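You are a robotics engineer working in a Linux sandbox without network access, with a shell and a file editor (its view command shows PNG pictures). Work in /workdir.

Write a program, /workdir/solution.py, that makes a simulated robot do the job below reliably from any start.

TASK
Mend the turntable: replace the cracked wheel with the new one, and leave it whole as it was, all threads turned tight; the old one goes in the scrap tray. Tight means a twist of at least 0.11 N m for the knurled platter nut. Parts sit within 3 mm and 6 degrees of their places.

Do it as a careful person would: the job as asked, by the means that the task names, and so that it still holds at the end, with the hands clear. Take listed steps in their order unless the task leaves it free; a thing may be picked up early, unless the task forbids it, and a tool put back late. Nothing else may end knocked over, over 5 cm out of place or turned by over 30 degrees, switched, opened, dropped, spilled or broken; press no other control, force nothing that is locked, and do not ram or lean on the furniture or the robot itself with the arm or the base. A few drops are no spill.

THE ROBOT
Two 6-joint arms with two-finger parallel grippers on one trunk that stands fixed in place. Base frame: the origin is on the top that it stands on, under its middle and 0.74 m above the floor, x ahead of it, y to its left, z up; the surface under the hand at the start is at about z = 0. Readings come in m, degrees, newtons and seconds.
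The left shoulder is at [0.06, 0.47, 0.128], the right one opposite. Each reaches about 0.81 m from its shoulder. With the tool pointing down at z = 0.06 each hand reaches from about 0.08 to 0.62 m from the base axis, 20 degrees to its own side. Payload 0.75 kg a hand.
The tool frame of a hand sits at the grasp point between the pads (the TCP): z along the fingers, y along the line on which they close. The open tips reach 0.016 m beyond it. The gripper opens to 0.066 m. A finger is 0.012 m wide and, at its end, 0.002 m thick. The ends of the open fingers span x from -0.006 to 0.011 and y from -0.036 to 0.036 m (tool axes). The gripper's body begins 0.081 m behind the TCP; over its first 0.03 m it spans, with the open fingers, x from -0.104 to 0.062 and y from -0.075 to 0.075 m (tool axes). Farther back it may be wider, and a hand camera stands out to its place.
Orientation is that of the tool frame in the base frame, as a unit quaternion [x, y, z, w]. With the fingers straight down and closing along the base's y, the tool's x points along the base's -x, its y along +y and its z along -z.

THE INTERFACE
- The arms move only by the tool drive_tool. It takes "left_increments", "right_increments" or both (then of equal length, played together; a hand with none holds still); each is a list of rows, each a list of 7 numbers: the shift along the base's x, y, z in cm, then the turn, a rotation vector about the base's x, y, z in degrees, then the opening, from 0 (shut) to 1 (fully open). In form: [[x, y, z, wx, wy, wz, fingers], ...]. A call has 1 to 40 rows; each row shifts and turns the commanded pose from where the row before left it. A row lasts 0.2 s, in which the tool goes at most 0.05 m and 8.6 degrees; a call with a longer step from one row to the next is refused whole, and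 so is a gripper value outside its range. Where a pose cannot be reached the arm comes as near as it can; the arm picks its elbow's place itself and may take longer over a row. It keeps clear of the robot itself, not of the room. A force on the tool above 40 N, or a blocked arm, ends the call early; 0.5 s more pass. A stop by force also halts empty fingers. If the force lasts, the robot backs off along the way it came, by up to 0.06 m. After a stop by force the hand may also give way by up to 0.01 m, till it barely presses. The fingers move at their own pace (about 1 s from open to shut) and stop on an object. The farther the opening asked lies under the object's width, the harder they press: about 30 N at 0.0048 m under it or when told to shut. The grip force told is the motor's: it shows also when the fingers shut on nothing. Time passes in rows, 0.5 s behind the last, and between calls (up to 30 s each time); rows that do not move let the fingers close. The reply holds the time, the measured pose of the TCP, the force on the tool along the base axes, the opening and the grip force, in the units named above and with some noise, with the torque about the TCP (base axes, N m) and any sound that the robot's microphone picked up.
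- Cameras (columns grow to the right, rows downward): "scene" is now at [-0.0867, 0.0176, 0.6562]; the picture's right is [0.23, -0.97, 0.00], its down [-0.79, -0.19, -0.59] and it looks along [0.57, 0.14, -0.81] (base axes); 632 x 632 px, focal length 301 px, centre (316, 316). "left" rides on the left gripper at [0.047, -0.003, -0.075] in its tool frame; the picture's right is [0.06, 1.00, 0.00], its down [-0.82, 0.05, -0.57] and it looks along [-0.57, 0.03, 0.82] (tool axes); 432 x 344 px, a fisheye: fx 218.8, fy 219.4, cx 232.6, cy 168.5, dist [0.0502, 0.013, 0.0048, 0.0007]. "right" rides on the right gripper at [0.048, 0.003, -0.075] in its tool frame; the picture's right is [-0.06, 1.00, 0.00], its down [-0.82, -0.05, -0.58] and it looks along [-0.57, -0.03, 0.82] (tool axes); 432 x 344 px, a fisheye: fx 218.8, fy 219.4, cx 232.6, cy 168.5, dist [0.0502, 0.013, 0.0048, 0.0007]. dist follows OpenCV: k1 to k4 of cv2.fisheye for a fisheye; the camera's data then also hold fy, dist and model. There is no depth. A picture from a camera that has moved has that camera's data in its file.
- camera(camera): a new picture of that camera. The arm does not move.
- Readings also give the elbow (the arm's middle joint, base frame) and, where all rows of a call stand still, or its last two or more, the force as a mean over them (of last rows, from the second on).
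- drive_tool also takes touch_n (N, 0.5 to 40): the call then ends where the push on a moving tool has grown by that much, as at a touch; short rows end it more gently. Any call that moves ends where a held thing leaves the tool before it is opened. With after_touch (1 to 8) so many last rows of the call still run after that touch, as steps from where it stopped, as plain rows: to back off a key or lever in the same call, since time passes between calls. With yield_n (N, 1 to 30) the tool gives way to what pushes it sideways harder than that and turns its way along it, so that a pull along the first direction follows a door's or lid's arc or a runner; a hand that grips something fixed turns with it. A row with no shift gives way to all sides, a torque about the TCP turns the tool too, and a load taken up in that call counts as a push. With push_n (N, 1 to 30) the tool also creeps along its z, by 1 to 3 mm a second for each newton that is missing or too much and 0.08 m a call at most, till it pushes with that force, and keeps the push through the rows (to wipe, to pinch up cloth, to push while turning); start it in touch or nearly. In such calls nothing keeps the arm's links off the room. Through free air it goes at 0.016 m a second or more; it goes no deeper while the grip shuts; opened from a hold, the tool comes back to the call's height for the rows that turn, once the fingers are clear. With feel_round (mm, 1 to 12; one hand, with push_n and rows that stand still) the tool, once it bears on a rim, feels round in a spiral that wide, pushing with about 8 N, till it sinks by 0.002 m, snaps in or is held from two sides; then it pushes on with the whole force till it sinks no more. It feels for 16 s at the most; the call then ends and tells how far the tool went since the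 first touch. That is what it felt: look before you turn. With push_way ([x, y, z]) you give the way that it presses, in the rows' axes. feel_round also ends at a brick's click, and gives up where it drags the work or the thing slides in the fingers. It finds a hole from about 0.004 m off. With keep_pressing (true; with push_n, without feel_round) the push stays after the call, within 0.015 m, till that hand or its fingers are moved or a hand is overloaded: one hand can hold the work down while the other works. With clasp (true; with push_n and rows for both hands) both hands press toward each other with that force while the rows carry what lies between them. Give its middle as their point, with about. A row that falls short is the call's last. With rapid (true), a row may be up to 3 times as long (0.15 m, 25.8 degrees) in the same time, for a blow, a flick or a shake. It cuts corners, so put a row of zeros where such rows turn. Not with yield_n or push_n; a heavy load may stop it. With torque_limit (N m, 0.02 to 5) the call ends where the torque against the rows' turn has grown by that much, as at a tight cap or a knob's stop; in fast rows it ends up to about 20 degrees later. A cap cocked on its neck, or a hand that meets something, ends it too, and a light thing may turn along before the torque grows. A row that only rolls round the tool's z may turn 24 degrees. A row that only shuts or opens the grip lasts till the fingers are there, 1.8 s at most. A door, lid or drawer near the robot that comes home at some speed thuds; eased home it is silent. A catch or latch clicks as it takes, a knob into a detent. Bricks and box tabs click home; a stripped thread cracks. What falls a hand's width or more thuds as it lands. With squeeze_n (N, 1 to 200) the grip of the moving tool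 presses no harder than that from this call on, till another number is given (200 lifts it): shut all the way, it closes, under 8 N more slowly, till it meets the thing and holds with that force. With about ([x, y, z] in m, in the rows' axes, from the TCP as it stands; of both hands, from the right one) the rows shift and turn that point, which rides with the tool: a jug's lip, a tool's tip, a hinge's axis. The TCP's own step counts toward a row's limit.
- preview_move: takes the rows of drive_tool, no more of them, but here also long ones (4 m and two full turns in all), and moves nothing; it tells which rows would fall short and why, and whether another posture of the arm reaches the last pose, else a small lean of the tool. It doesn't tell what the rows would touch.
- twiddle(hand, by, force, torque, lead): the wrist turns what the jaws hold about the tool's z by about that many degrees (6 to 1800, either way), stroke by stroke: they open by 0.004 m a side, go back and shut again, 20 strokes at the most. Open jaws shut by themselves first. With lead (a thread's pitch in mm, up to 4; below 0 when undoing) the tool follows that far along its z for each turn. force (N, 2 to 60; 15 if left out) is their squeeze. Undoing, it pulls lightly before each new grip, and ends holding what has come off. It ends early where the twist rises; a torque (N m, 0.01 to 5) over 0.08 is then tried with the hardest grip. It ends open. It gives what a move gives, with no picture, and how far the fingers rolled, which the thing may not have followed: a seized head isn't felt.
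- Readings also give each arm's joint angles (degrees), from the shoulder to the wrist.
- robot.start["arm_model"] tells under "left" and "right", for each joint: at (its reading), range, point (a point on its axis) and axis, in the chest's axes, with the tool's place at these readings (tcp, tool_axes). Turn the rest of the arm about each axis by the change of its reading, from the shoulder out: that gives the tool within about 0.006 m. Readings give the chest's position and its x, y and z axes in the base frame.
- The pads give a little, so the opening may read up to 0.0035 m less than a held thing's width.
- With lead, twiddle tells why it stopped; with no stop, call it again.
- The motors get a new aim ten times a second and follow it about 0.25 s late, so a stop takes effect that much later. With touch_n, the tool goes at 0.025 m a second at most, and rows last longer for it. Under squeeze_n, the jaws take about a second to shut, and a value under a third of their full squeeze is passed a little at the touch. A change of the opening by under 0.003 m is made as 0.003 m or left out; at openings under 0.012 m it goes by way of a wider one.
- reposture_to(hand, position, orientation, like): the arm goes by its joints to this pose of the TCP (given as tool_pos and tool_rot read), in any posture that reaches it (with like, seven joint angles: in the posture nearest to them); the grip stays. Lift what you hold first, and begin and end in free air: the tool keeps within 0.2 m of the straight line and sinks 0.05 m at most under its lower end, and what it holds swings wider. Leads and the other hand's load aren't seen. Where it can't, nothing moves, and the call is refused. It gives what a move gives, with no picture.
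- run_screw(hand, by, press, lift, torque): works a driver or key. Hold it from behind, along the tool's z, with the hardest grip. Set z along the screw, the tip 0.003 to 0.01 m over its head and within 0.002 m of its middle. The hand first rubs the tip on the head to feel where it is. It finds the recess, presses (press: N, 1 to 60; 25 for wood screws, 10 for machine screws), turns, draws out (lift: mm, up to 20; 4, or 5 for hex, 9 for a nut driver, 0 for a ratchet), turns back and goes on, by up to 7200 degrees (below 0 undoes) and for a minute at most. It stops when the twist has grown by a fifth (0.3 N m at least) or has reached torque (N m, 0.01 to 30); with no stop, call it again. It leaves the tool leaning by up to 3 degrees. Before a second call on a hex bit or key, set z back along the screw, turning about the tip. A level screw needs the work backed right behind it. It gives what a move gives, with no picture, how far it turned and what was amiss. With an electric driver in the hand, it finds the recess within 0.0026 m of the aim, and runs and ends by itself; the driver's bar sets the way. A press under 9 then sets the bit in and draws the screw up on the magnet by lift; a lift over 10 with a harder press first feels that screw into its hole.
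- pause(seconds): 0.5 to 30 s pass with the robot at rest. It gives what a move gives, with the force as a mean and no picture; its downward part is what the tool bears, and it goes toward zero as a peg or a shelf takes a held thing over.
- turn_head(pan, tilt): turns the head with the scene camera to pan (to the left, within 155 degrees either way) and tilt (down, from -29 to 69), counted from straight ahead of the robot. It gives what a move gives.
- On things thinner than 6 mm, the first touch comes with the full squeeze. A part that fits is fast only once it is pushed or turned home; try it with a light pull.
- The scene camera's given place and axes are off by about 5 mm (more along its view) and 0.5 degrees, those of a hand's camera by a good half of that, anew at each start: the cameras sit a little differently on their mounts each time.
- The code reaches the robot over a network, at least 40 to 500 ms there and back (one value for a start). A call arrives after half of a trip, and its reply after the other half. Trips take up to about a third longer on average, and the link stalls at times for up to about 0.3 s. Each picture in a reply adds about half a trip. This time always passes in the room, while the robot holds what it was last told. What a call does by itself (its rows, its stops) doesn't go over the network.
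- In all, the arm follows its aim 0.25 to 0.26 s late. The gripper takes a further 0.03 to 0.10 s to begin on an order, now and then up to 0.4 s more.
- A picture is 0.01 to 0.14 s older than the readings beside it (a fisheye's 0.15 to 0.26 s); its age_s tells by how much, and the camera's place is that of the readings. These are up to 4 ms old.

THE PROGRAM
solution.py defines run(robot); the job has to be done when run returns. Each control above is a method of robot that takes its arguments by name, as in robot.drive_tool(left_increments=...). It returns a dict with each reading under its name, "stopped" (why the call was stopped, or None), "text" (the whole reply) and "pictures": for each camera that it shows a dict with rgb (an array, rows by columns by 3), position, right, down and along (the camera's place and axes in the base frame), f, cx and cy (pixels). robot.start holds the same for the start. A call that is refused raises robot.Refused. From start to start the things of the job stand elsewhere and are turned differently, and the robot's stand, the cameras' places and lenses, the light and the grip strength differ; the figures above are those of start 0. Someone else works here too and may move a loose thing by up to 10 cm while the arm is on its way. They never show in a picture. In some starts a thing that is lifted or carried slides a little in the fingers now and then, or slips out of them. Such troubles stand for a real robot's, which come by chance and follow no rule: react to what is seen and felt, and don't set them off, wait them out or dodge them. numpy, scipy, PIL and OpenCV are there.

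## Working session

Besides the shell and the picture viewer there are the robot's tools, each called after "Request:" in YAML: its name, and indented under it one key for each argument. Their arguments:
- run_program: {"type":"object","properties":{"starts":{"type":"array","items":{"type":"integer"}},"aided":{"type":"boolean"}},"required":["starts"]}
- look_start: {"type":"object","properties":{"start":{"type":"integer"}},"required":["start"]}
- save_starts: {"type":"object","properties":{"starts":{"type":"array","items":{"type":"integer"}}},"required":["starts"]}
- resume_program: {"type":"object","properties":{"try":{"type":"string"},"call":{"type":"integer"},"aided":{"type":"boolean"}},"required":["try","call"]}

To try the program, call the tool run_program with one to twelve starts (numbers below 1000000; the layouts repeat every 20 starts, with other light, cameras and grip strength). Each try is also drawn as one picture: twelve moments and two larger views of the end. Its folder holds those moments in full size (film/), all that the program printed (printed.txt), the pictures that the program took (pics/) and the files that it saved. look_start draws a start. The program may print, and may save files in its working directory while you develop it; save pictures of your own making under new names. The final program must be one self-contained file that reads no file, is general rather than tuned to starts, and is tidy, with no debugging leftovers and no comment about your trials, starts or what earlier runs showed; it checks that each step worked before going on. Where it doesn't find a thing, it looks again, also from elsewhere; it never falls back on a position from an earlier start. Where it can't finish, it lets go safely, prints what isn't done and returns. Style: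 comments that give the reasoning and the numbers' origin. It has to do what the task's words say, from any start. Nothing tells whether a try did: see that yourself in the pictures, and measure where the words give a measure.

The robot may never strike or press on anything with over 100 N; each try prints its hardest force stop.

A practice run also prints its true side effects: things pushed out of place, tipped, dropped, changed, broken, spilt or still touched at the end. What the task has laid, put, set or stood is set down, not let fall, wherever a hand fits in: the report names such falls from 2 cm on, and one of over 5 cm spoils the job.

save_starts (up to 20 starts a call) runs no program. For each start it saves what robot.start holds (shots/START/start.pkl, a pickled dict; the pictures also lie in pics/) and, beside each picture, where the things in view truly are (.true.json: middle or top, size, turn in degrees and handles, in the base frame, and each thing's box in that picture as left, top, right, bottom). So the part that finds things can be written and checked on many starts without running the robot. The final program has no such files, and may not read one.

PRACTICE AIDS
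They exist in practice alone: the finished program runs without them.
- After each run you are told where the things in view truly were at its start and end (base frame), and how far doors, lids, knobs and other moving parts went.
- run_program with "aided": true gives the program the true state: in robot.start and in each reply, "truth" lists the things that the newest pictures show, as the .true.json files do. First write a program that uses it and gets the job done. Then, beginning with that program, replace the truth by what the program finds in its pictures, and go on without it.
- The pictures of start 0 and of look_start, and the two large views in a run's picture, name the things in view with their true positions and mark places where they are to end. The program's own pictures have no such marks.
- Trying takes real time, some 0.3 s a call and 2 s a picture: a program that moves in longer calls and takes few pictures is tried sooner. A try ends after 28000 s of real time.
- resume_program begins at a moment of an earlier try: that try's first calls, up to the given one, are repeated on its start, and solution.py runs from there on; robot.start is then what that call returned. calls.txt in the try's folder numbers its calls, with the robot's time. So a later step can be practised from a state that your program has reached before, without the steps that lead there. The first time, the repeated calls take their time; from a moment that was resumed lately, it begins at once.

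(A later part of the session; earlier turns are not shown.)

```bash
cd /workdir && cat src/a_head.py src/d_arm.py
```

```text
"""Mend the turntable: change its cracked drive wheel for the new one.

The service sheet stacks the parts as wheel, yellow cap, platter, knurled nut. The left hand takes
them off and puts them back. The right hand holds the case down while the cap is pulled, and passes
the wheels to and from the places that the left cannot reach.

The arms' readings are off by millimetres and degrees, so each grasp and fit is aimed by the hand's
own camera: outlines of known size are fitted to the edges in the picture.

Lengths are in metres, angles in degrees, and a pose is a 4 x 4 matrix.
"""
from collections import namedtuple
from contextlib import suppress
from copy import deepcopy
from dataclasses import dataclass

import cv2
import numpy as np
from scipy import ndimage
from scipy.optimize import nnls
from scipy.spatial.transform import Rotation

MM = 0.001
UP = np.array([0.0, 0.0, 1.0])


class Trouble(Exception):
    """A step did not work out."""


# ---------------------------------------------------------------------------------------- geometry

def norm(v):
    return np.linalg.norm(v, axis=-1)


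def unit(v):
    return v / (norm(v)[..., None] + 1e-12)


def wrap(angle):
    return (angle + 180) % 360 - 180


def heading(v):
    return np.degrees(np.arctan2(v[1], v[0]))


def toward(angle):
    return np.array([np.cos(np.radians(angle)), np.sin(np.radians(angle)), 0.0])


def at_height(point, z):
    return np.array([point[0], point[1], z])


def turn(vector):
    return Rotation.from_rotvec(vector, degrees=True).as_matrix()


def turn_vector(matrix):
    return Rotation.from_matrix(matrix).as_rotvec(degrees=True)


def pose(position=(0, 0, 0), axes=np.eye(3)):
    matrix = np.eye(4)
    matrix[:3, :3], matrix[:3, 3] = axes, position
    return matrix


def inverse(matrix):
    return np.linalg.inv(matrix)


def place(matrix, points):
    """Points of a frame, in the frame that its pose is given in."""
    return np.asarray(points) @ matrix[:3, :3].T + matrix[:3, 3]


def pointing(yaw, pitch=0.0):
    """Tool axes with the fingers down, then swung out by pitch toward the heading yaw."""
    return turn(yaw * UP) @ turn([0, 180 - pitch, 0])


# ---------------------------------------------------------------------------------------- the arms

FULL_OPENING = 0.066
TIPS = 0.016  # how far the fingertips reach beyond the tool's point
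STILL = np.zeros(6)

# One finger's outline as the hand's camera sees it, in tool axes with y counted from the pad: the
# pad's edge, the tip and the back. Each has its two ends, the way out and a number of points.
FINGER_EDGES = [((-0.0040, 0.0005, 0.011), (-0.0241, 0.0060, -0.043), (0, -1, 0), 30),
                ((-0.0014, 0.0, 0.016), (0.0051, 0.0, 0.016), (0, 0, 1), 5),
                ((0.0084, 0.0037, 0.012), (0.0151, 0.0190, -0.023), (1, 0, 0), 20)]
FINGER_COVER = MM * np.array([(-32, 8, -60), (-24, 6, -43), (-3, 0, 16), (8, 0, 16), (8, 2, 16),
                              (15, 19, -23), (24, 24, -28), (26, 60, -40), (0, 90, -70)])


def on_fingers(points, width):
    """A finger's points on both fingers at an opening."""
    return [(np.asarray(points) + [0, width / 2, 0]) * [1, side, 1] for side in (1, -1)]


def finger_outlines(width):
    outlines = [line(*ends, way, count, between(is_dark))
                for start, end, outward, count in FINGER_EDGES
                for ends, way in zip(on_fingers([start, end], width), on_fingers(outward, 0))]
    return lambda eye: outlines


class Chain:
    """An arm's six joints, from the model that the robot gives."""

    JOINTS = [0, 1, 3, 4, 5, 6]  # the model's third joint is fixed

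    def __init__(self, model, chest):
        self.rest = np.array(model["at"])[self.JOINTS]
        self.points = np.array(model["point"])[self.JOINTS] + chest
        self.axes = unit(np.array(model["axis"])[self.JOINTS])
        tool_axes = Rotation.from_matrix(np.transpose(model["tool_axes"])).as_matrix()
        self.tool = pose(np.array(model["tcp"]) + chest, tool_axes)

    def forward(self, angles):
        """The tool's pose, and its shift and turn for a degree of each joint."""
        links = [np.eye(4)]
        for point, spin in zip(self.points, turn(self.axes * (angles - self.rest)[:, None])):
            links.append(links[-1] @ pose(point - spin @ point, spin))
        tool = links[-1] @ self.tool
        axes = np.array([link[:3, :3] @ axis for link, axis in zip(links, self.axes)])
        levers = tool[:3, 3] - [place(link, point) for link, point in zip(links, self.points)]
        return tool, np.hstack([np.radians(np.cross(axes, levers)), axes]).T

    def solve(self, target, angles):
        """The joint angles near the given ones that put the tool at a pose."""
        for _ in range(30):
            tool, rates = self.forward(angles)
            step = np.linalg.solve(rates, difference(target, tool))
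            angles = angles + step / max(1, abs(step).max() / 15)
            if abs(step).max() < 0.02:
                return angles
        raise Trouble("a pose is out of the arm's reach")


def difference(target, tool):
    """The shift and the turn, about the base's axes, from one pose to another."""
    return np.r_[target[:3, 3] - tool[:3, 3], turn_vector(target[:3, :3] @ tool[:3, :3].T)]


class Hand:
    """One arm with its gripper and camera.

    Its joints stick, and their gears have play. Both are taken up by ending every approach with
    each joint turning the same way; a pose then repeats within a millimetre.
    """

    FRICTION = np.array([0.15, 0.6, 0.35, 0.25, 0.22, 0.1])  # how far each joint trails its aim
    STIFFNESS = np.array([2.6, 3.5, 3.5, 0.9, 0.9, 0.06])  # N m for a degree
    # The ways that shoulder, elbow and wrist turn as the tool sinks; the two joints that swing it
    # sideways work against each other.
    INWARD = np.array([1, 1, 1, -1, -1, 0])
    LEAD = 1.8  # degrees of run-up, more than the gears' play
    STRETCH = 0.595  # shoulder to wrist, with the elbow still bent by 22 degrees
    WRIST = 0.200  # wrist to tool
    EASY_REACH = 0.56  # with the fingers straight down and the arm not yet near its full stretch

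    def __init__(self, robot, side):
        self.robot, self.side = robot, side
        self.chain = Chain(robot.start["arm_model"][side], np.array(robot.start["chest position"]))
        self.shoulder = self.chain.points[1]
        # True joint angles less the readings: about a degree at shoulder and elbow, more at the wrist.
        self.offsets = np.zeros(6)
        self.doubt = np.diag(np.square([0.01, 0.5, 0.5, 2.5, 2.0, 2.5]))
        self.shift = np.zeros(3)  # the error in position that the offsets left at the last look
        self.way = np.ones(6)  # the way each joint last turned
        self.opening, self.lean = 1.0, 0.0
        self.sounds = ""  # what the microphone has picked up during this hand's moves
        self.gains = self.mount = None
        self.held = self.hold = None  # the part in the fingers, and its pose in the tool's frame
        self.read(robot.start)
        self.aim = self.as_read  # the robot's commanded pose
        self.yaw = heading(-self.tool[:3, 0])
        self.settle()

    def read(self, reply):
        self.reply = reply
        self.sounds += reply.get("heard", "")
        self.width = reply[self.side + "_grip_width"]
        self.force = np.array(reply[self.side + "_force"])
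        self.torque = np.array(reply[self.side + "_torque"])
        self.as_read = pose(reply[self.side + "_tool_pos"],
                            Rotation.from_quat(reply[self.side + "_tool_rot"]).as_matrix())
        # The tool's pose is read more finely than the joint angles are.
        self.angles = self.chain.solve(self.as_read, np.array(reply[self.side + "_joint angles"])[Chain.JOINTS])

    def settle(self):
        """Take the arm's place as its goal: what the aim lies beyond that and the friction is sag."""
        self.goal = self.angles
        self.sag = self.chain.solve(self.aim, self.angles) - self.angles - self.way * self.FRICTION

    def tool_at(self, angles):
        return pose(self.shift) @ self.chain.forward(angles + self.offsets)[0]

    def angles_for(self, tool, near):
        return self.chain.solve(pose(-self.shift) @ tool, near + self.offsets) - self.offsets

    @property
    def tool(self):
        """Where the tool truly is, as far as that is known."""
        return self.tool_at(self.angles)

    @property
    def position(self):
        return self.tool[:3, 3]

    @property
    def roll(self):
        """The wrist's angle, anticlockwise from above."""
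        return self.angles[5] * np.sign(self.chain.forward(self.angles)[1][5, 5])

    def azimuth(self, position):
        return heading(position - self.shoulder)

    def reach(self, position):
        return norm((position - self.shoulder)[..., :2])

    def lean_for(self, position):
        """How far the fingers must swing out, away from the shoulder, to reach a position."""
        out = position - self.shoulder
        for lean in np.arange(0, 60, 0.25):
            back = self.WRIST * np.array([np.sin(np.radians(lean)), -np.cos(np.radians(lean))])
            if norm([norm(out[:2]), out[2]] - back) <= self.STRETCH:
                return lean
        return 90.0

    def stance(self, position, yaw, lean=0.0):
        swing = max(lean, self.lean_for(position)) * np.cross(toward(self.azimuth(position)), UP)
        return pose(position, turn(swing) @ pointing(yaw))

    # ---- seeing

    def calibrate(self):
        """Find the camera's true place on the hand from the outlines of the fingers."""
        views = []
        for width in (0.026, 0.046, FULL_OPENING):
            self.open(width)
            data = self.robot.camera(camera=self.side)["pictures"][self.side]
            self.gains = colour_gains(Picture(data))
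            views.append((Picture(data, self.gains), finger_outlines(self.width)))
        given = inverse(self.as_read) @ views[-1][0].camera
        fit = fit_outlines(views, given, (0.003,) * 3 + (0.4,) * 3, (28, 14, 8, 4, 2, 2), given[:3, 3])
        if fit.share < 0.5:
            raise Trouble(f"the {self.side} camera does not show the fingers clearly")
        self.mount = fit.camera

    def look(self):
        picture = Picture(self.robot.camera(camera=self.side)["pictures"][self.side], self.gains)
        picture.camera = self.tool @ self.mount
        for corners in on_fingers(FINGER_COVER, self.width):
            border = np.linspace(corners, np.roll(corners, -1, axis=0), 6, axis=1).reshape(-1, 3)
            picture.cover(picture.pixels(border, self.mount))
        return picture

    def learn(self, seen):
        """Correct the joint offsets by the tool's height and axes as seen against the case.

        It is a Kalman step. Gear play leaves 2 mm and 0.3 degrees of tilt that offsets cannot
        explain, and the case's heading is known within a degree.
        """
        tool, rates = self.chain.forward(self.angles + self.offsets)
        miss, rates = difference(seen, tool)[2:], rates[2:]
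        self.doubt = self.doubt + np.diag(np.square([0, 0.03, 0.03, 0.15, 0.15, 0.5]))
        noise = np.diag(np.square([0.002, 0.3, 0.3, 1.0]))
        gain = self.doubt @ rates.T @ np.linalg.inv(rates @ self.doubt @ rates.T + noise)
        self.offsets = self.offsets + gain @ miss
        self.doubt = self.doubt - gain @ rates @ self.doubt

    # ---- moving

    def play(self, rows, **options):
        """Send rows of shifts and turns, and keep track of the aim."""
        for first in range(0, len(rows), 40):
            batch = np.array(rows[first:first + 40], float)
            increments = [[*row, self.opening] for row in (batch * [100, 100, 100, 1, 1, 1]).tolist()]
            self.read(self.robot.drive_tool(**{self.side + "_increments": increments}, **options))
            for row in batch:
                self.aim = pose(self.aim[:3, 3] + row[:3], turn(row[3:]) @ self.aim[:3, :3])
            feeling = "feel_round" in options
            if self.reply["stopped"] or feeling:  # the robot has taken the measured pose as its aim
                self.aim = self.as_read
                self.settle()
            if self.held and self.width < self.held.width / 2:
                part, self.held = self.held, None
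                raise Trouble(f"the {part.name} has slipped out of the fingers")
            if self.reply["stopped"] and not feeling:
                raise Trouble(self.reply["stopped"])

    def anchor(self):
        """Make the aim exactly known: at the start and after a stop it is so only within a degree."""
        self.read(self.robot.reposture_to(hand=self.side, position=self.aim[:3, 3].tolist(),
                                          orientation=Rotation.from_matrix(self.aim[:3, :3]).as_quat().tolist(),
                                          like=self.reply[self.side + "_joint angles"]))
        self.settle()

    def drive(self, path, touching=False):
        """Run through joint angles, one row each, aiming ahead of each joint by its friction.

        In free air what the arm falls short by is sag. When touching, it is the strain that
        presses, and the next move starts by taking it off.
        """
        aim, rows = self.aim, []
        for angles in path:
            ahead = (angles - self.goal) * self.way
            self.way = np.where(ahead < -0.25, -self.way, self.way)
            self.goal = np.where((ahead > 0) | (ahead < -0.25), angles, self.goal)
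            before, aim = aim, self.chain.forward(self.goal + self.way * self.FRICTION + self.sag)[0]
            step = difference(aim, before)
            count = int(max(norm(step[:3]) / 0.048, norm(step[3:]) / 8.4)) + 1
            rows += [step / count] * count
        self.play(rows + [STILL])
        if not touching:
            self.settle()

    def path(self, *stops, speed=0.15):
        """Joint angles along straight lines through stops of position, yaw and lean, eased at each."""
        angles, path = self.goal, []
        here = self.tool_at(angles)[:3, 3]
        roll, lean = wrap(self.yaw - self.azimuth(here)), self.lean
        for position, self.yaw, self.lean in stops:
            # The wrist's roll is counted from the arm's own heading, so it never passes its end stops.
            new_roll = wrap(self.yaw - self.azimuth(position))
            swing = abs(new_roll - roll) + abs(self.lean - lean) + abs(wrap(self.azimuth(position) - self.azimuth(here)))
            count = int(1.5 * max(norm(position - here) / (0.2 * speed), swing / 8)) + 2
            for t in np.linspace(0, 1, count + 1)[1:]:
                t = t * t * (3 - 2 * t)
                point = here + t * (position - here)
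                yaw = self.azimuth(point) + roll + t * (new_roll - roll)
                angles = self.angles_for(self.stance(point, yaw, lean + t * (self.lean - lean)), angles)
                path.append(angles)
            here, roll, lean = position, new_roll, self.lean
        return path

    def go(self, *stops, speed=0.15):
        self.drive(self.path(*stops, speed=speed))

    def rise(self, height, speed=0.05):
        self.go((self.position + height * UP, self.yaw, self.lean), speed=speed)

    def arrive(self, *stops, speed=0.15):
        """Go through stops, to the last by a run-up from 2 cm above, which takes up friction and play."""
        position, yaw, lean = stops[-1]
        for way in (stops[:-1], ()):
            path = self.path(*way, (position + 0.02 * UP, yaw, lean), speed=speed)
            angles = self.angles_for(self.stance(position, yaw, lean), path[-1])
            # It stops a little short, so that what is left can be done without turning a joint back.
            self.drive(path + [angles - self.INWARD * short for short in (self.LEAD + 0.4, 1.3, 0.7, 0.4)])
            # If that would end too low, the run-up is made again: the sag here is known by now.
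            if self.tool_at(self.step_toward(position))[2, 3] > position[2] - 0.003:
                break
        self.creep(position)

    def step_toward(self, position):
        """The joint angles that come nearest to a position without turning any joint back."""
        wanted = self.angles_for(self.stance(position, self.yaw, self.lean), self.goal) - self.goal
        # A millimetre sideways counts as much as 2 mm of height or 2.5 degrees of tilt.
        rates = self.chain.forward(self.goal)[1][:5] * np.array([1000, 1000, 500, 0.4, 0.4])[:, None]
        return self.goal + self.INWARD * nnls(rates * self.INWARD, rates @ wanted)[0]

    def creep(self, position, within=0.0012):
        """Make the last small or downward way to a position, by the readings, at 3 cm a second.

        Steps sideways cost height; they are cut short 1.5 mm under the position.
        """
        for _ in range(5):
            miss, angles = position - self.position, self.step_toward(position)
            drop = self.position[2] - self.tool_at(angles)[2, 3]
            angles = self.goal + (angles - self.goal) * np.clip((0.0015 - miss[2]) / max(drop, 1e-6), 0, 1)
            if (norm(miss[:2]) < within and miss[2] > -0.001) or abs(angles - self.goal).max() < 0.04:
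                return
            self.drive(np.linspace(self.goal, angles, int(norm(miss) / 0.006) + 2)[1:], touching=True)
            # Friction alone reads up to 6 N. Fingertips that touch down 3 mm early are low enough.
            if self.force[2] > 7 and self.position[2] < position[2] + 0.003:
                return self.relax()
            if self.force[2] > 12:
                raise Trouble(f"the {self.side} hand has met something on its way down")
            self.settle()

    def press(self, position, force=5.0, step=0.002):
        """Sink toward a position in steps. Returns whether something pushed back with that force."""
        free = np.clip(self.force[2], 0, 5)  # the friction shows as a push from below
        for z in np.arange(self.tool_at(self.goal)[2, 3] - step, position[2] - step, -step):
            if self.lean:
                angles = self.angles_for(self.stance(at_height(position, z), self.yaw, self.lean), self.goal)
            else:
                angles = self.step_toward(at_height(position, z))
            self.drive([angles], touching=True)
            if self.force[2] - free > force:
                return True
        self.settle()
        return False

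    def strain(self, force):
        """Bring the force's reading up to 8 N nearer to a push straight down (below 0: a pull).

        The arm is far stiffer along its length than across, so each joint is given its share of the torque.
        """
        missing, before = force * UP - self.force, self.angles
        missing *= min(0.6, 8 / norm(missing))
        torques = -missing @ np.degrees(self.chain.forward(before)[1][:3])
        aim = self.chain.forward(self.chain.solve(self.aim, before) + torques / self.STIFFNESS)[0]
        self.play([difference(aim, self.aim) / 2] * 2 + [STILL] * 2)
        self.way = np.where(abs(self.angles - before) > 0.15, np.sign(self.angles - before), self.way)

    def bear_down(self, force):
        """Press down with a force; the friction adds 4 N to its reading."""
        for _ in range(15):
            if self.force[2] > force + 4:
                return
            # Near its full stretch the arm's friction can swell the reading to the robot's limit,
            # which ends the push; it is then built up anew.
            with suppress(Trouble):
                self.strain(force + 6)
        raise Trouble(f"the {self.side} hand finds nothing to press on")

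    def pull(self, force):
        """Pull up with a force at most. Returns whether the hand came free; it then rises 12 mm."""
        start = self.position
        for _ in range(12):
            self.strain(-force - 7)
            if self.position[2] > start[2] + 0.005:
                self.settle()
                self.go((start + 0.012 * UP, self.yaw, self.lean), speed=0.03)
                return True
            if self.force[2] < -force - 5:  # going up, the friction reads as 5 N
                break
        self.relax()
        return False

    def feel(self, width, force):
        """Let the robot feel round for the hole in a spiral, and push what it holds down it."""
        self.play([STILL] * 2, push_n=force, feel_round=width / MM)

    def relax(self):
        """Take the strain off: the aim goes to the middle of each joint's friction."""
        aim = self.chain.forward(self.angles + self.sag)[0]
        self.play([difference(aim, self.aim) / 3] * 3)
        self.goal = self.angles

    def roll_by(self, angle):
        """Turn the wrist alone, 24 degrees a row at most: about the aim's own axis no other joint moves."""
        count = int(abs(angle) / 24) + 1
        self.play([np.r_[0, 0, 0, -self.aim[:3, 2] * angle / count]] * count)
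        self.goal = np.r_[self.goal[:5], self.angles[5]]
        self.yaw = heading(-self.tool[:3, 0])

    def roll_to(self, angle):
        self.roll_by(angle - self.roll)

    def open(self, width):
        """Open to a width, which lets go of what is held; 0 shuts with the full squeeze."""
        self.opening, self.held = float(min(width / FULL_OPENING, 1.0)), None
        self.play([STILL])
```

```bash
cd /workdir && cat src/e_bench.py && sed -n 1,330p src/f_job.py
```

```text
# ---------------------------------------------------------------------------------- what is where

MAP_STEP = 0.005
# The hand's bulk from the robot's description, in tool axes: the camera, the corners of the rail,
# and the box on the far side, which grows wider farther back.
HAND_BODY = MM * np.array([(62, 0, -68), (30, 75, -81), (30, -75, -81), (-30, 75, -81), (-30, -75, -81),
                           (-104, 25, -85), (-104, -25, -85), (-135, 25, -130), (-135, -25, -130)])
FINGER_FLANK = MM * np.array([(-3, 2, 16), (8, 2, 16), (15, 19, -23), (-17, 19, -23), (24, 40, -50), (-26, 40, -50)])
ROOM = 0.016  # the fingers open by this much more than a part is wide


class Bench:
    """The case, the tray and the parts on the table, and the room between them."""

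    def __init__(self, picture, case):
        """Map the bare table and what stands tall, from a picture of the scene."""
        self.case, self.tray = case, find_tray(picture, case)
        self.seated = [OLD_WHEEL, CAP, PLATTER, NUT]
        self.loose = {}  # where the parts stand that are neither seated, held nor lost
        points = grid(WORK_LOW, WORK_HIGH, 0.0, MAP_STEP)
        colours, seen = picture.from_above(points)
        taken = ndimage.binary_opening(~(is_table(colours) & seen), np.ones((2, 2)))
        hidden = behind_case(points, picture.camera[:3, 3], case)
        self.bare = ndimage.distance_transform_edt(np.pad(~(taken | hidden), 1))[1:-1, 1:-1] * MAP_STEP
        if self.tray is not None:
            taken &= beyond_box(points, self.tray, TRAY_HALF) > 0.03
        # What the case hides is taken to be like the nearest place in view.
        taken = taken[tuple(ndimage.distance_transform_edt(hidden, return_indices=True)[1])]
        taken = ndimage.binary_closing(taken, iterations=2)
        # Whatever else is wider than a wheel is the leaflet, the robot or the table's end.
        tall = ndimage.binary_opening(taken, np.ones((11, 11))) & (beyond_box(points, case, CASE_HALF) > 0.02)
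        self.tall = ndimage.distance_transform_edt(~tall) * MAP_STEP

    @staticmethod
    def on_map(values, points):
        cells = (np.atleast_2d(points)[..., :2] - WORK_LOW) / MAP_STEP
        return ndimage.map_coordinates(values, np.moveaxis(cells, -1, 0), order=1, mode="nearest")

    def seat(self, part):
        return place(self.case, part.seat)

    def spot(self, part):
        """Where a part stands, or None."""
        return self.seat(part) if part in self.seated else self.loose.get(part)

    def forget(self, part):
        self.loose.pop(part, None)
        self.seated = [other for other in self.seated if other is not part]

    def level(self, point, part):
        """The height of what would carry a part at a point."""
        platter = self.spot(PLATTER)
        if norm((point - self.seat(part))[:2]) < 0.008:
            return part.seat[2]
        if part is not PLATTER and platter is not None and norm((point - platter)[:2]) < PLATTER.radius:
            return platter[2] + MAT_Z
        if beyond_box(point, self.case, CASE_HALF) < 0:
            return DECK_Z
        return TRAY_FLOOR_Z if self.tray is not None and beyond_box(point, self.tray, TRAY_HALF) < 0 else 0.0

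    def hints(self, picture, part, low, high, step):
        """Places where a picture seems to show a part standing on something, with their scores."""
        platter, eye, found = self.spot(PLATTER), picture.camera[:3, 3], []
        # Nut, cap and new wheel are much alike in colour, and the leaflet has drawings of them all.
        others = [self.spot(other) for other in (NUT, CAP, NEW_WHEEL)
                  if other is not part and part is not PLATTER and self.spot(other) is not None]
        for z in [0.0, DECK_Z, part.seat[2]] + ([] if platter is None else [platter[2] + MAT_Z]):
            for spot, score in candidates(picture, part, z, low, high, step):
                spot = at_height(spot, self.level(spot, part))
                if (abs(spot[2] - z) < 0.005 and self.on_map(self.tall, spot)[0] > 0.01
                        and all(norm(spot - other) > 0.007 + part.radius for other in others)
                        and (z > 0 or not behind_case(spot + 0.02 * UP, eye, self.case))):
                    found.append((spot, score))
        return found

    def obstacles(self, points, but=None):
        """For each low thing on the table, the points' level distance from it and its top's height."""
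        strip = (CASE_HALF[0] - 0.015 - TONE_ARM_X) / 2
        tone_arm = self.case @ pose([TONE_ARM_X + strip, 0, 0])
        things = [(beyond_box(points, self.case, CASE_HALF), DECK_Z),
                  (beyond_box(points, tone_arm, [strip, DECK_HALF[1]]), TONE_ARM_Z)]
        posts = [(self.seat(PLATTER), 0.005, SPINDLE_TIP_Z), (self.seat(PLATTER), COLLAR_RADIUS, COLLAR[2]),
                 (place(self.case, MOTOR), 0.003, CAP.seat[2])]
        if self.tray is not None:
            things.append((abs(beyond_box(points, self.tray, TRAY_HALF)), TRAY_RIM_Z))
        for part in (NUT, PLATTER, CAP, OLD_WHEEL, NEW_WHEEL):
            spot = self.spot(part)
            if spot is not None and part is not but:
                posts += [(spot, part.width / 2, spot[2] + part.height),
                          (spot, part.radius, spot[2] + min(part.height, MAT_Z))]
        return things + [(norm((points - spot)[..., :2]) - radius, top) for spot, radius, top in posts]

    def free_spot(self, part, hands, near):
        """A bare place on the table or the deck for a part, in easy reach of the hands and with room for them."""
        points = grid(WORK_LOW, WORK_HIGH, 0.0, MAP_STEP)
        on_deck = beyond_box(points, self.case, DECK_HALF) < -part.radius - 0.015
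        points[on_deck, 2] = DECK_Z
        lack = np.maximum(part.radius + 0.02 - self.bare, part.radius + 0.09 - self.tall)
        lack[on_deck] = 0.08 - norm((points - self.seat(CAP))[on_deck, :2])  # the work at the pin needs room
        for distance, top in self.obstacles(points, but=part):
            # The fingers widen by about half of their height.
            need = part.radius + 0.025 + 0.5 * (top - points[..., 2])
            lack = np.maximum(lack, np.where(top > points[..., 2], need - distance, 0))
        if self.tray is not None:
            lack[beyond_box(points, self.tray, TRAY_HALF) < 0] = 1
        cost = norm((points - near)[..., :2]) + 10 * np.maximum(lack, 0)
        cost += 3 * np.maximum(0.14 - points[..., 0], 0)  # what slips near the table's edge may roll off
        for hand in hands:
            reach = hand.reach(points)
            cost += np.interp(reach, [0, 0.24, 0.50, hand.EASY_REACH - 0.01, 1], [2.4, 0, 0, 0.1, 5])
        return points.reshape(-1, 3)[cost.argmin()]

    def best_yaw(self, hand, part, position):
        """The yaw that leaves the hand most room round a part, with the wrist rolled least."""
        bulk = np.concatenate([HAND_BODY] + on_fingers(FINGER_FLANK, part.width + ROOM))
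        lean = hand.lean_for(position)

        def merit(roll):
            points = place(hand.stance(position, hand.azimuth(position) + roll), bulk)
            gaps = [np.maximum(distance, points[:, 2] - top) for distance, top in self.obstacles(points, but=part)
                    if top > position[2] - TIPS]
            # The leaflet leans back by a third of its height; its foot is mapped within 2 cm.
            gap = np.min(gaps + [self.on_map(self.tall, points) + np.minimum(points[:, 2] / 3 - 0.04, 0)])
            uneven = part.width * np.sin(np.radians(lean)) * abs(np.sin(np.radians(roll)))
            return min(gap, 0.02) - 2 * uneven - abs(roll) * 2e-5

        return hand.azimuth(position) + max(range(-150, 151, 10), key=merit)


# ----------------------------------------------------------------------------------------- the job

# The hand as a body of revolution: radius, and height above the fingertips.
HAND_PROFILE = [(0.045, 0.0), (0.065, 0.035), (0.085, 0.065), (0.12, 0.082)]
STROKE = 162  # the wrist's roll to either side; its end stops are at 175
STROKE_TURNS = 2 * STROKE / 360
TIGHT = 0.11 + 0.045  # N m: the twist that the task asks for, and the wrist's own friction
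ATTEMPTS = 4  # at each step
# From over these points a hand's camera covers all that the arms can reach.
LOOKOUTS = [np.array([x, y, 0.0]) for y in (0.05, 0.30, 0.55, -0.20, -0.45) for x in (0.15, 0.32)]


class Job:
    def __init__(self, robot):
        self.robot = robot
        self.left, self.right = self.hands = Hand(robot, "left"), Hand(robot, "right")
        self.gains = self.bench = None

    def other(self, hand):
        return self.right if hand is self.left else self.left

    def nearer(self, spot):
        return min(self.hands, key=lambda hand: hand.reach(spot))

    def hand_for(self, spot, wanted):
        return wanted if wanted.reach(spot) < wanted.EASY_REACH else self.nearer(spot)

    # ---- moving about

    def travel(self, hand, position, yaw):
        """Go to a pose, passing 2 cm over whatever lies on the way."""
        here, stops = hand.position, []
        if norm((position - here)[:2]) > 0.02 or abs(wrap(yaw - hand.yaw)) > 10:
            profile = HAND_PROFILE + ([(hand.held.radius + 0.02, -hand.held.tips)] if hand.held else [])
            tops = [top - above for distance, top in self.bench.obstacles(np.linspace(here, position, 60))
                    for radius, above in profile if distance.min() < radius]
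            z = max(max(tops, default=0.0) + TIPS + 0.02, position[2] + 0.02)
            if here[2] < z - 0.003:
                stops.append((at_height(here, z), hand.yaw, hand.lean))
            if z > position[2] + 0.025:
                stops.append((at_height(position, z), yaw, 0.0))
        hand.arrive(*stops, (position, yaw, 0.0), speed=0.10 if hand.held else 0.18)

    def withdraw(self, hand):
        """Lift a hand and take it to the side, ahead of its shoulder."""
        rest = hand.shoulder + [0.25, 0.0, 0.10]
        if norm(hand.position - rest) > 0.03:
            lift = [(at_height(hand.position, 0.18), hand.yaw, hand.lean)] if hand.position[2] < 0.17 else []
            hand.go(*lift, (rest, 0.0, 0.0), speed=0.2)

    def overlook(self, spot):
        """Bring the nearer empty hand to where its camera has a spot in full view, and return that hand."""
        hand = min(self.hands, key=lambda hand: (hand.held is not None, hand.reach(spot)))
        self.withdraw(self.other(hand))
        if hand.held is None:
            hand.open(FULL_OPENING)
        out = toward(hand.azimuth(spot))
        position = at_height(hand.shoulder + np.clip(hand.reach(spot) - 0.04, 0.2, 0.54) * out, 0.19)
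        self.travel(hand, position, self.bench.best_yaw(hand, NEW_WHEEL, position))
        return hand

    # ---- looking

    def overview(self):
        """A picture of the scene with the arms out of the way."""
        for hand in self.hands:
            self.withdraw(hand)
        data = self.robot.camera(camera="scene")["pictures"]["scene"]
        if self.gains is None:
            self.gains = colour_gains(Picture(data))
        return Picture(data, self.gains)

    def see_case(self, hand):
        """Look at the case, and put the hand's idea of its own pose right by it. Returns the picture."""
        bench, picture = self.bench, hand.look()
        past_held = deepcopy(picture)
        if hand.held:
            body = [rim(on_axis(z), hand.held.radius + 0.002, None).points for z in (0, hand.held.height)]
            pixels = picture.pixels(place(hand.hold, np.concatenate(body)), hand.mount)
            past_held.cover(cv2.convexHull(pixels.astype(np.float32)))
        camera = inverse(bench.case) @ picture.camera
        top = next((part for part in (PLATTER, OLD_WHEEL, NEW_WHEEL) if part in bench.seated), None)
        tilt = 0.7 + np.sqrt(hand.doubt[3, 3])
        wrist = place(camera @ inverse(hand.mount), [0, 0, -hand.WRIST])

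        def fit_from(swing, reaches):
            guess = pose(wrist - turn(swing) @ wrist, turn(swing)) @ camera
            return fit_outlines([(past_held, case_outlines(top))], guess, (0.008,) * 3 + (tilt, tilt, 3),
                                reaches, guess[:3, 3])

        # A narrow search is not led astray by other edges; wide ones bridge the wrist's first errors.
        narrow = fit_from([0, 0, 0], (8, 5, 3, 2))
        wide = max((fit_from([x * tilt, y * tilt, 0], (24, 14, 8, 4, 2)) for x in (0, -1, 1) for y in (0, -1, 1)),
                   key=lambda fit: fit.points)
        fit = wide if wide.points > 1.2 * narrow.points else narrow
        if fit.points < 45 or fit.share < 0.3:
            raise Trouble("the turntable is not where it was")
        seen = bench.case @ fit.camera @ inverse(hand.mount)
        hand.learn(seen)
        # Arm and scene camera agree within 2 cm; anything beyond that is the case's own move.
        shift = hand.shift + seen[:3, 3] - hand.position
        hand.shift = at_height(np.clip(shift, -0.02, 0.02), shift[2])
        bench.case[:3, 3] += hand.shift - shift
        picture.camera = bench.case @ fit.camera
        return picture

    def see_part(self, hand, part, spot):
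        """Look for a part that is not held, at a spot or within 20 cm of it. Returns where it stands, or None."""
        bench = self.bench
        if part in bench.seated:
            self.see_case(hand)
            return bench.spot(part)
        picture = hand.look()
        step, reach = (0.004, 24) if part is PLATTER else (0.0015, 10)
        guesses = [guess for guess, _ in bench.hints(picture, part, spot - 0.2, spot + 0.2, step)]
        guesses.sort(key=lambda guess: norm(guess - spot))
        if part in bench.loose:
            guesses.append(bench.loose.pop(part))
        for guess in guesses:
            seen = fit_part(picture, part, pose(guess), (0.005, 0.005, 0.004, 1, 1, 0.01), (reach, 10, 6, 4, 2, 2))
            if seen is None:
                continue
            if guess[2] == part.seat[2]:
                bench.seated.append(part)
            else:
                hand.shift[2] += guess[2] - seen[2, 3]  # the part's size in the picture gives the hand's height
                bench.loose[part] = at_height(seen[:3, 3], guess[2])
            break
        return bench.spot(part)

    def see_held(self, hand, picture):
        """Measure how the part lies in the fingers, down which it may slide. Returns whether it lies square."""
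        part, tool = hand.held, picture.camera @ inverse(hand.mount)
        for slid in np.arange(0, part.height - part.tips, 0.005):
            seen = fit_part(picture, part, tool @ pose(on_axis(slid)) @ hand.hold,
                            (0.002, 0.001, 0.002, 1, 2, 0.01), (12, 7, 4, 2, 2))
            if seen is not None:
                seen = inverse(tool) @ seen
                hand.hold[:3, 3] = seen[:3, 3]
                return seen[2, 2] < -np.cos(np.radians(5))
        return False

    def see_tray(self, hand):
        picture = hand.look()
        fit = fit_outlines([(picture, tray_outlines)], inverse(self.bench.tray) @ picture.camera,
                           (0.015, 0.015, 0.002, 0.5, 0.5, 6), (36, 20, 10, 5, 2))
        if fit.points < 35:
            self.bench.tray = None
            raise Trouble("the tray is not where it was")
        self.bench.tray = upright(picture.camera @ inverse(fit.camera))

    def scene_hints(self, picture, part):
        """The places where a picture of the scene may show a part, the likeliest first."""
        hints = self.bench.hints(picture, part, WORK_LOW, WORK_HIGH, 0.004 if part is PLATTER else 0.002)
        return [spot for spot, _ in sorted(hints, key=lambda hint: -hint[1])]

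    def locate(self, part):
        """Where a part stands. A lost one is sought where the scene camera hints at it, then everywhere."""
        if self.bench.spot(part) is None:
            for spot in self.scene_hints(self.overview(), part)[:3] + LOOKOUTS:
                if self.see_part(self.overlook(spot), part, at_height(spot, 0)) is not None:
                    break
            else:
                raise Trouble(f"the {part.name} is nowhere in sight")
        return self.bench.spot(part)

    def is_seated(self, part):
        """Whether a part is on its pin. One that has slipped out of the fingers may be back there."""
        if all(hand.held is not part for hand in self.hands):
            self.locate(part)
        return part in self.bench.seated

    def locate_tray(self):
        bench, lookouts = self.bench, iter(LOOKOUTS)
        if bench.tray is None:
            bench.tray = find_tray(self.overview(), bench.case)
        while bench.tray is None:
            spot = next(lookouts, None)
            if spot is None:
                raise Trouble("the tray is nowhere in sight")
            bench.tray = find_tray(self.overlook(spot).look(), bench.case)
        return bench.tray[:3, 3]

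    # ---- handling

    def grip_point(self, part, spot, yaw):
        """The tool's position for taking a part: 2 mm aside puts it on the middle of the pads.

        The nut is turned, so it has to be on the wrist's axis.
        """
        return spot + (part.tips + TIPS) * UP + (0.0 if part is NUT else 0.002) * toward(yaw)

    def seat_yaw(self, part):
        """At the pin the fingers keep clear of the motor's shaft, and the camera has motor and spindle in view."""
        azimuth = self.left.azimuth(self.bench.seat(part))
        if part in (NUT, PLATTER):
            return azimuth
        return azimuth + np.clip(wrap(heading(-self.bench.case[:3, 1]) - azimuth), -STROKE, STROKE)

    def reach_round(self, hand, part, yaw=None, higher=0.0):
        """Bring the open fingers round a part, looking as they come nearer. Returns where it stands."""
        def see():
            seen = self.see_part(hand, part, spot)
            if seen is None or (hand.lean_for(seen) > 8 and self.nearer(seen) is not hand):
                raise Trouble(f"the {part.name} is not where it was")
            return seen

        def aim(above=0.0):
            return self.grip_point(part, spot, yaw) + (higher + above) * UP

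        hand.open(part.width + ROOM)
        clear = part.height - part.tips + 0.012
        spot, free_yaw = self.bench.spot(part), yaw is None
        for look in range(7):
            if free_yaw and (look == 0 or norm((spot - hand.position)[:2]) > 0.02):
                yaw = self.bench.best_yaw(hand, part, self.grip_point(part, spot, 0))
            self.travel(hand, aim(clear + (0.015 if look == 0 else 0)), yaw)
            spot = see()
            tilt = norm(turn_vector(hand.tool[:3, :3] @ hand.stance(aim(), yaw)[:3, :3].T)[:2])
            if norm((aim() - hand.position)[:2]) < 0.003 and tilt < 1 + 0.5 * look:
                break
        hand.creep(aim(0.004))
        spot = see()
        if norm((aim() - hand.position)[:2]) > 0.007:
            raise Trouble(f"the {part.name} is not between the fingers")
        hand.creep(aim(), within=0.0008)
        return spot

    def grip(self, hand, part, spot):
        hand.open(0)
        if hand.width < 0.004:
            self.bench.forget(part)
        if abs(hand.width - part.width + 0.0015) > 0.003:  # the pads give by 0 to 3.5 mm
            raise Trouble(f"the fingers missed the {part.name}")
        hand.held, hand.hold = part, inverse(hand.tool) @ pose(spot)
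        hand.hold[1, 3] = 0.0  # the fingers centre it

    def take(self, hand, part):
        self.withdraw(self.other(hand))
        seated = part in self.bench.seated
        self.grip(hand, part, self.reach_round(hand, part, self.seat_yaw(part) if seated else None))
        self.bench.forget(part)
        hand.rise(0.012 + part.depth * seated)

    def fetch(self, hand, part):
        """Get a part squarely into a hand. If it is too far or lies askew, it is set down and taken anew."""
        for _ in range(3):
            if all(h.held is not part for h in self.hands):
                self.take(self.hand_for(self.locate(part), hand), part)
            holder = hand if hand.held is part else self.other(hand)
            if self.see_held(holder, holder.look()) and holder is hand:
                return
            between_arms = at_height(self.left.shoulder + self.right.shoulder, 0) / 2 + [0.2, 0, 0]
            near = hand.position if holder is hand else between_arms
            self.set_down(holder, self.bench.free_spot(part, {hand, holder}, near))
        raise Trouble(f"the {part.name} does not lie square in the fingers")

    def over(self, hand, spot, yaw):
        """The tool's position that puts the held part on a spot."""
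        near = abs(wrap(yaw - hand.yaw)) < 5 and norm((spot - hand.position)[:2]) < 0.02
        return spot - (hand.tool if near else hand.stance(spot + TIPS * UP, yaw))[:3, :3] @ hand.hold[:3, 3]

    def let_go(self, hand):
        part = hand.held
        hand.relax()
        hand.open(part.width + ROOM)
        hand.rise(part.height - part.tips + 0.015)
        hand.anchor()

    def set_down(self, hand, spot, yaw=None):
        part = hand.held
        self.withdraw(self.other(hand))
        if yaw is None:
            yaw = self.bench.best_yaw(hand, part, self.grip_point(part, spot, 0))
        self.travel(hand, self.over(hand, spot, yaw) + 0.02 * UP, yaw)
        self.see_held(hand, hand.look())
        aim = self.over(hand, spot, yaw)
        hand.creep(aim + 0.008 * UP)
        if not hand.press(aim - 0.015 * UP):
            raise Trouble(f"nothing takes the {part.name}'s weight")
        self.bench.loose[part] = at_height(place(hand.tool, hand.hold[:3, 3]), spot[2])
        self.let_go(hand)

    def park(self, part, near):
        """Set a part down out of the way, where the left hand finds it again."""
        self.fetch(self.left, part)
        self.set_down(self.left, self.bench.free_spot(part, [self.left], near))

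    def proud(self):
        """How far the part in the left hand stands above its seat."""
        return place(self.left.tool, self.left.hold[:3, 3])[2] - self.left.held.seat[2]

    def slide_on(self, roll=0):
        """Line the left hand's part up with its pin, and lower it till something stops it."""
        hand, part = self.left, self.left.held
        yaw = self.seat_yaw(part) + roll

        def aim(above):
            return self.over(hand, self.bench.seat(part) + above * UP, yaw)

        def look():
            # The platter hides the case from the camera; the cap does not show against the brass wheel.
            picture = hand.look() if part is PLATTER else self.see_case(hand)
            if part is not CAP and not self.see_held(hand, picture):
                raise Trouble(f"the {part.name} has turned in the fingers")

        self.withdraw(self.right)
        for _ in range(5):
            self.travel(hand, aim(part.depth + 0.015), yaw)
            look()
            if norm((aim(0) - hand.position)[:2]) < 0.002:
                break
        hand.creep(aim(part.depth + 0.005), within=0.0008)
        look()
        hand.creep(aim(part.depth + 0.001), within=0.0005)
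        hand.press(aim(-0.008))

    # ---- the steps

    def prepare(self):
        """Find the things, and each camera's place on its hand."""
        # The head first looks a little to the left, where the arms leave most in view.
        for pan, tilt in ((10, 56), (35, 50), (-20, 50)):
            self.robot.turn_head(pan=pan, tilt=tilt)
            picture = self.overview()
            case = find_case(picture)
            if case is not None:
                break
```

```bash
cd /workdir && sed -n 331,600p src/f_job.py
```

```text
        else:
            raise Trouble("the turntable is not in sight")
        self.bench = Bench(picture, case)
        for spot in self.scene_hints(picture, NEW_WHEEL)[:1]:
            self.bench.loose[NEW_WHEEL] = spot
        for hand in self.hands:
            hand.anchor()
            hand.calibrate()

    def unscrew(self):
        """Turn the nut anticlockwise stroke by stroke, till a light pull lifts it off."""
        hand, yaw = self.left, self.seat_yaw(NUT)
        self.travel(hand, self.bench.seat(NUT) + 0.075 * UP, yaw)
        self.see_case(hand)
        spot = self.reach_round(hand, NUT, yaw)
        hand.relax()
        for stroke in range(14):
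            hand.roll_to(-STROKE)
            self.grip(hand, NUT, spot)
            hand.roll_to(STROKE)
            spot = spot + STROKE_TURNS * PITCH * UP
            hand.hold = inverse(hand.tool) @ pose(spot)
            if (stroke + 1) * STROKE_TURNS > THREAD_TURNS and hand.pull(5):
                return self.bench.forget(NUT)
            hand.open(NUT.width + 0.010)
        raise Trouble("the nut does not come off")

    def remove_nut(self):
        if self.is_seated(NUT):
            self.unscrew()
        self.park(NUT, (self.bench.seat(NUT) + self.left.shoulder + [0.25, 0, 0]) / 2)

    def remove_platter(self):
        self.park(PLATTER, self.left.shoulder + [0.28, 0.0, 0.0])

    def brace_pose(self, back, up):
        """A pose of the right hand with its fingertips near the place where it holds the case down."""
        hand, case = self.right, self.bench.case
        side = np.clip(wrap(heading(hand.shoulder - self.bench.seat(CAP)) - heading(case[:3, 0])), -12, 40)
        tip = place(case, PIN + DECK_Z * UP + 0.115 * toward(side))
        yaw = hand.azimuth(tip)
        lean = max(33.0, hand.lean_for(tip + 0.01 * UP))
        return tip - hand.stance(tip, yaw, lean)[:3, :3] @ [0.008, 0, TIPS] - back * toward(yaw) + up * UP, yaw, lean

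    def pull_cap_braced(self):
        """Pull the cap with up to 28 N, more than the case's weight holds: the right hand presses it down."""
        left, right, middle = self.left, self.right, self.bench.case[:3, 3]
        self.withdraw(left)
        yaw = right.azimuth(middle)
        self.travel(right, middle - 0.13 * toward(yaw) + 0.19 * UP, yaw)
        self.see_case(right)
        right.go(self.brace_pose(0.07, 0.06))
        right.open(0)
        # The left hand's slim side, with the camera, faces the right hand.
        self.grip(left, CAP, self.reach_round(left, CAP, right.azimuth(self.bench.seat(CAP))))
        right.go(self.brace_pose(0.02, 0.05), self.brace_pose(0.0, 0.03), self.brace_pose(0.0, 0.008), speed=0.08)
        if not right.press(self.brace_pose(0.0, -0.015)[0]):
            raise Trouble("the right hand does not meet the deck")
        right.bear_down(22)
        freed = left.pull(28)
        if freed:
            self.bench.forget(CAP)
        right.relax()
        right.go(self.brace_pose(0.0, 0.03), self.brace_pose(0.02, 0.05), self.brace_pose(0.07, 0.07), speed=0.08)
        self.withdraw(right)
        if not freed:
            raise Trouble("the cap does not come off")

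    def remove_cap(self):
        hand = self.left
        if self.is_seated(CAP):
            self.grip(hand, CAP, self.reach_round(hand, CAP, self.seat_yaw(CAP)))
            if not hand.pull(10):  # the case begins to tip at about 18 N
                self.let_go(hand)
                self.pull_cap_braced()
            self.bench.forget(CAP)
        self.park(CAP, place(self.bench.case, [-0.085, 0.05, 0.0]))

    def scrap_wheel(self):
        bench = self.bench
        hand = self.hand_for(self.locate_tray(), self.left)
        self.fetch(hand, OLD_WHEEL)
        self.withdraw(self.other(hand))
        # The fingers open along the tray's length.
        yaw = min(heading(bench.tray[:3, 1]) + np.array([0, 180]),
                  key=lambda yaw: abs(wrap(yaw - hand.azimuth(bench.tray[:3, 3]))))
        self.travel(hand, bench.tray[:3, 3] + 0.09 * UP, yaw)
        self.see_tray(hand)
        self.set_down(hand, at_height(bench.tray[:3, 3], TRAY_FLOOR_Z), yaw)
        spot = self.see_part(hand, OLD_WHEEL, bench.spot(OLD_WHEEL))
        if spot is None or beyond_box(spot, bench.tray, TRAY_HALF) > -OLD_WHEEL.radius:
            raise Trouble("the cracked wheel is not in the tray")

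    def fit_loosely(self, part):
        """Put the part in the left hand on its pin, and let go of it."""
        self.slide_on()
        for _ in range(3):  # the platter may catch on the spindle's tip, on its shoulder and on the wheel
            if self.proud() > 0.002:
                self.left.feel(0.003, 8)
        if abs(self.proud()) > 0.003:
            raise Trouble(f"the {part.name} does not go down its pin")
        self.bench.seated.append(part)
        self.let_go(self.left)

    def fit_wheel(self):
        self.fetch(self.left, NEW_WHEEL)
        self.fit_loosely(NEW_WHEEL)

    def push_home(self):
        """Push down harder and harder, to just under the robot's limit of 40 N. Returns whether the cap snapped in."""
        hand = self.left
        for _ in range(10):
            if "snap" in hand.sounds or hand.force[2] > 34:
                break
            hand.strain(37)
        return "snap" in hand.sounds

    def fit_cap(self):
        hand = self.left
        if not self.is_seated(CAP):
            self.fetch(hand, CAP)
            hand.sounds = ""
            self.slide_on()
            if self.proud() > 0.0025:  # on its pin it sinks to within 2 mm before it needs a push
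                hand.feel(0.002, 12)
            if not self.push_home() and hand.pull(10):
                raise Trouble("the cap does not go on its pin")
            self.bench.seated.append(CAP)
            self.let_go(hand)
        if "snap" not in hand.sounds:
            self.press_cap()

    def press_cap(self):
        """A cap that sticks part way may have slid in the pads; the shut fingertips press it home."""
        hand, yaw = self.left, self.seat_yaw(CAP)

        def aim(above):
            return self.bench.seat(CAP) + (CAP.height + TIPS + above) * UP + 0.002 * toward(yaw)

        for _ in range(2):
            self.travel(hand, aim(0.015), yaw)
            self.see_case(hand)
        hand.open(0)
        hand.creep(aim(0.005))
        hand.press(aim(-0.004))
        snapped = self.push_home()
        hand.relax()
        hand.rise(0.02)
        if not snapped:
            raise Trouble("the cap does not snap on")

    def fit_platter(self):
        """The platter hides the case from the camera, so the empty hand first learns its way to the spindle."""
        hand = self.left
        if hand.held is PLATTER:
            self.remove_platter()
        spot = self.bench.seat(PLATTER) + (PLATTER.depth + 0.015) * UP
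        for _ in range(2):
            self.travel(hand, self.grip_point(PLATTER, spot, self.seat_yaw(PLATTER)), self.seat_yaw(PLATTER))
            self.see_case(hand)
        shift = hand.shift.copy()
        self.fetch(hand, PLATTER)
        hand.shift = shift
        self.fit_loosely(PLATTER)

    def start_nut(self):
        """Press the nut lightly on the spindle and give it one stroke; it must then bear a light pull."""
        hand = self.left
        if self.is_seated(NUT):
            self.unscrew()
        self.fetch(hand, NUT)
        self.slide_on(STROKE)
        hand.roll_to(-STROKE)
        if hand.pull(5):
            raise Trouble("the nut does not take the thread")
        self.bench.seated.append(NUT)
        self.let_go(hand)

    def wind(self):
        """One clockwise stroke in steps. Returns the highest twist, as the mean of three readings.

        The twist builds up over the nut's last 30 degrees; from there on the steps are small, for the
        thread's sake. Near 0.2 N m the pads begin to slip over the knurling.
        """
        hand, twists = self.left, []
        while hand.roll > 10 - STROKE:
            hand.roll_by(-15 if len(twists) >= 3 and max(twists[-3:]) < 0.09 else -2.5)
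            twists.append(hand.torque[2])
            if sum(twists[-3:]) / 3 > 0.2 or sum(twist > 0.12 for twist in twists) > 14:
                break
        return np.convolve(twists, [1 / 3] * 3).max()

    def tighten_nut(self):
        hand = self.left
        spot = self.reach_round(hand, NUT, self.seat_yaw(NUT), higher=0.0025)  # the nut draws the hand down with it
        hand.relax()
        for _ in range(THREAD_TURNS + 3):
            hand.roll_to(STROKE)
            self.grip(hand, NUT, spot)
            twist = self.wind()
            if twist > TIGHT:
                print(f"The nut is tight; the wrist read {twist:.2f} N m.")
                return self.let_go(hand)
            hand.open(NUT.width + 0.010)
        raise Trouble("the nut does not get tight")

    def stand_clear(self):
        if find_case(self.overview(), self.bench.case) is None:
            raise Trouble("the turntable is not in sight")

    def steps(self):
        return [self.prepare, self.remove_nut, self.remove_platter, self.remove_cap, self.scrap_wheel, self.fit_wheel,
                self.fit_cap, self.fit_platter, self.start_nut, self.tighten_nut, self.stand_clear]

    # ---- when something goes wrong

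    def recover(self):
        """Let go of what is fast on the case, draw back and look again."""
        for hand in (self.left, self.right):
            hand.relax()
            part = hand.held
            if part is not None and part not in self.bench.seated:
                off = place(hand.tool, hand.hold[:3, 3]) - self.bench.seat(part)
                if norm(off[:2]) < 0.008 and off[2] < part.depth and not hand.pull(10):
                    self.bench.seated.append(part)
            if part is None or part in self.bench.seated:
                hand.open(hand.width + ROOM)
        for hand in (self.right, self.left):
            self.withdraw(hand)
            hand.anchor()
        if self.bench is not None:
            case = find_case(self.overview(), self.bench.case)
            self.bench.case = self.bench.case if case is None else case

    def put_away(self):
        """Set down whatever is still held, and draw back."""
        for hand in self.hands:
            if hand.held:
                self.set_down(hand, self.bench.free_spot(hand.held, [hand], hand.position))
            self.withdraw(hand)

    def attempt(self, step, troubled=False):
        """Try a step a few times, with a fresh look after each trouble. Returns whether it worked."""
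        for _ in range(ATTEMPTS):
            try:
                if troubled:
                    self.recover()
                step()
                return True
            except (Trouble, self.robot.Refused) as trouble:
                print(f"Trouble in {step.__name__}: {trouble}")
                troubled = True
        return False


def run(robot):
    job = Job(robot)
    steps = job.steps()
    while steps and job.attempt(steps[0]):
        steps.pop(0)
    if steps:
        job.attempt(job.put_away, troubled=True)
        print("Not done:", ", ".join(step.__name__.replace("_", " ") for step in steps))
    else:
        print("The turntable is mended, and the cracked wheel lies in the tray.")
```

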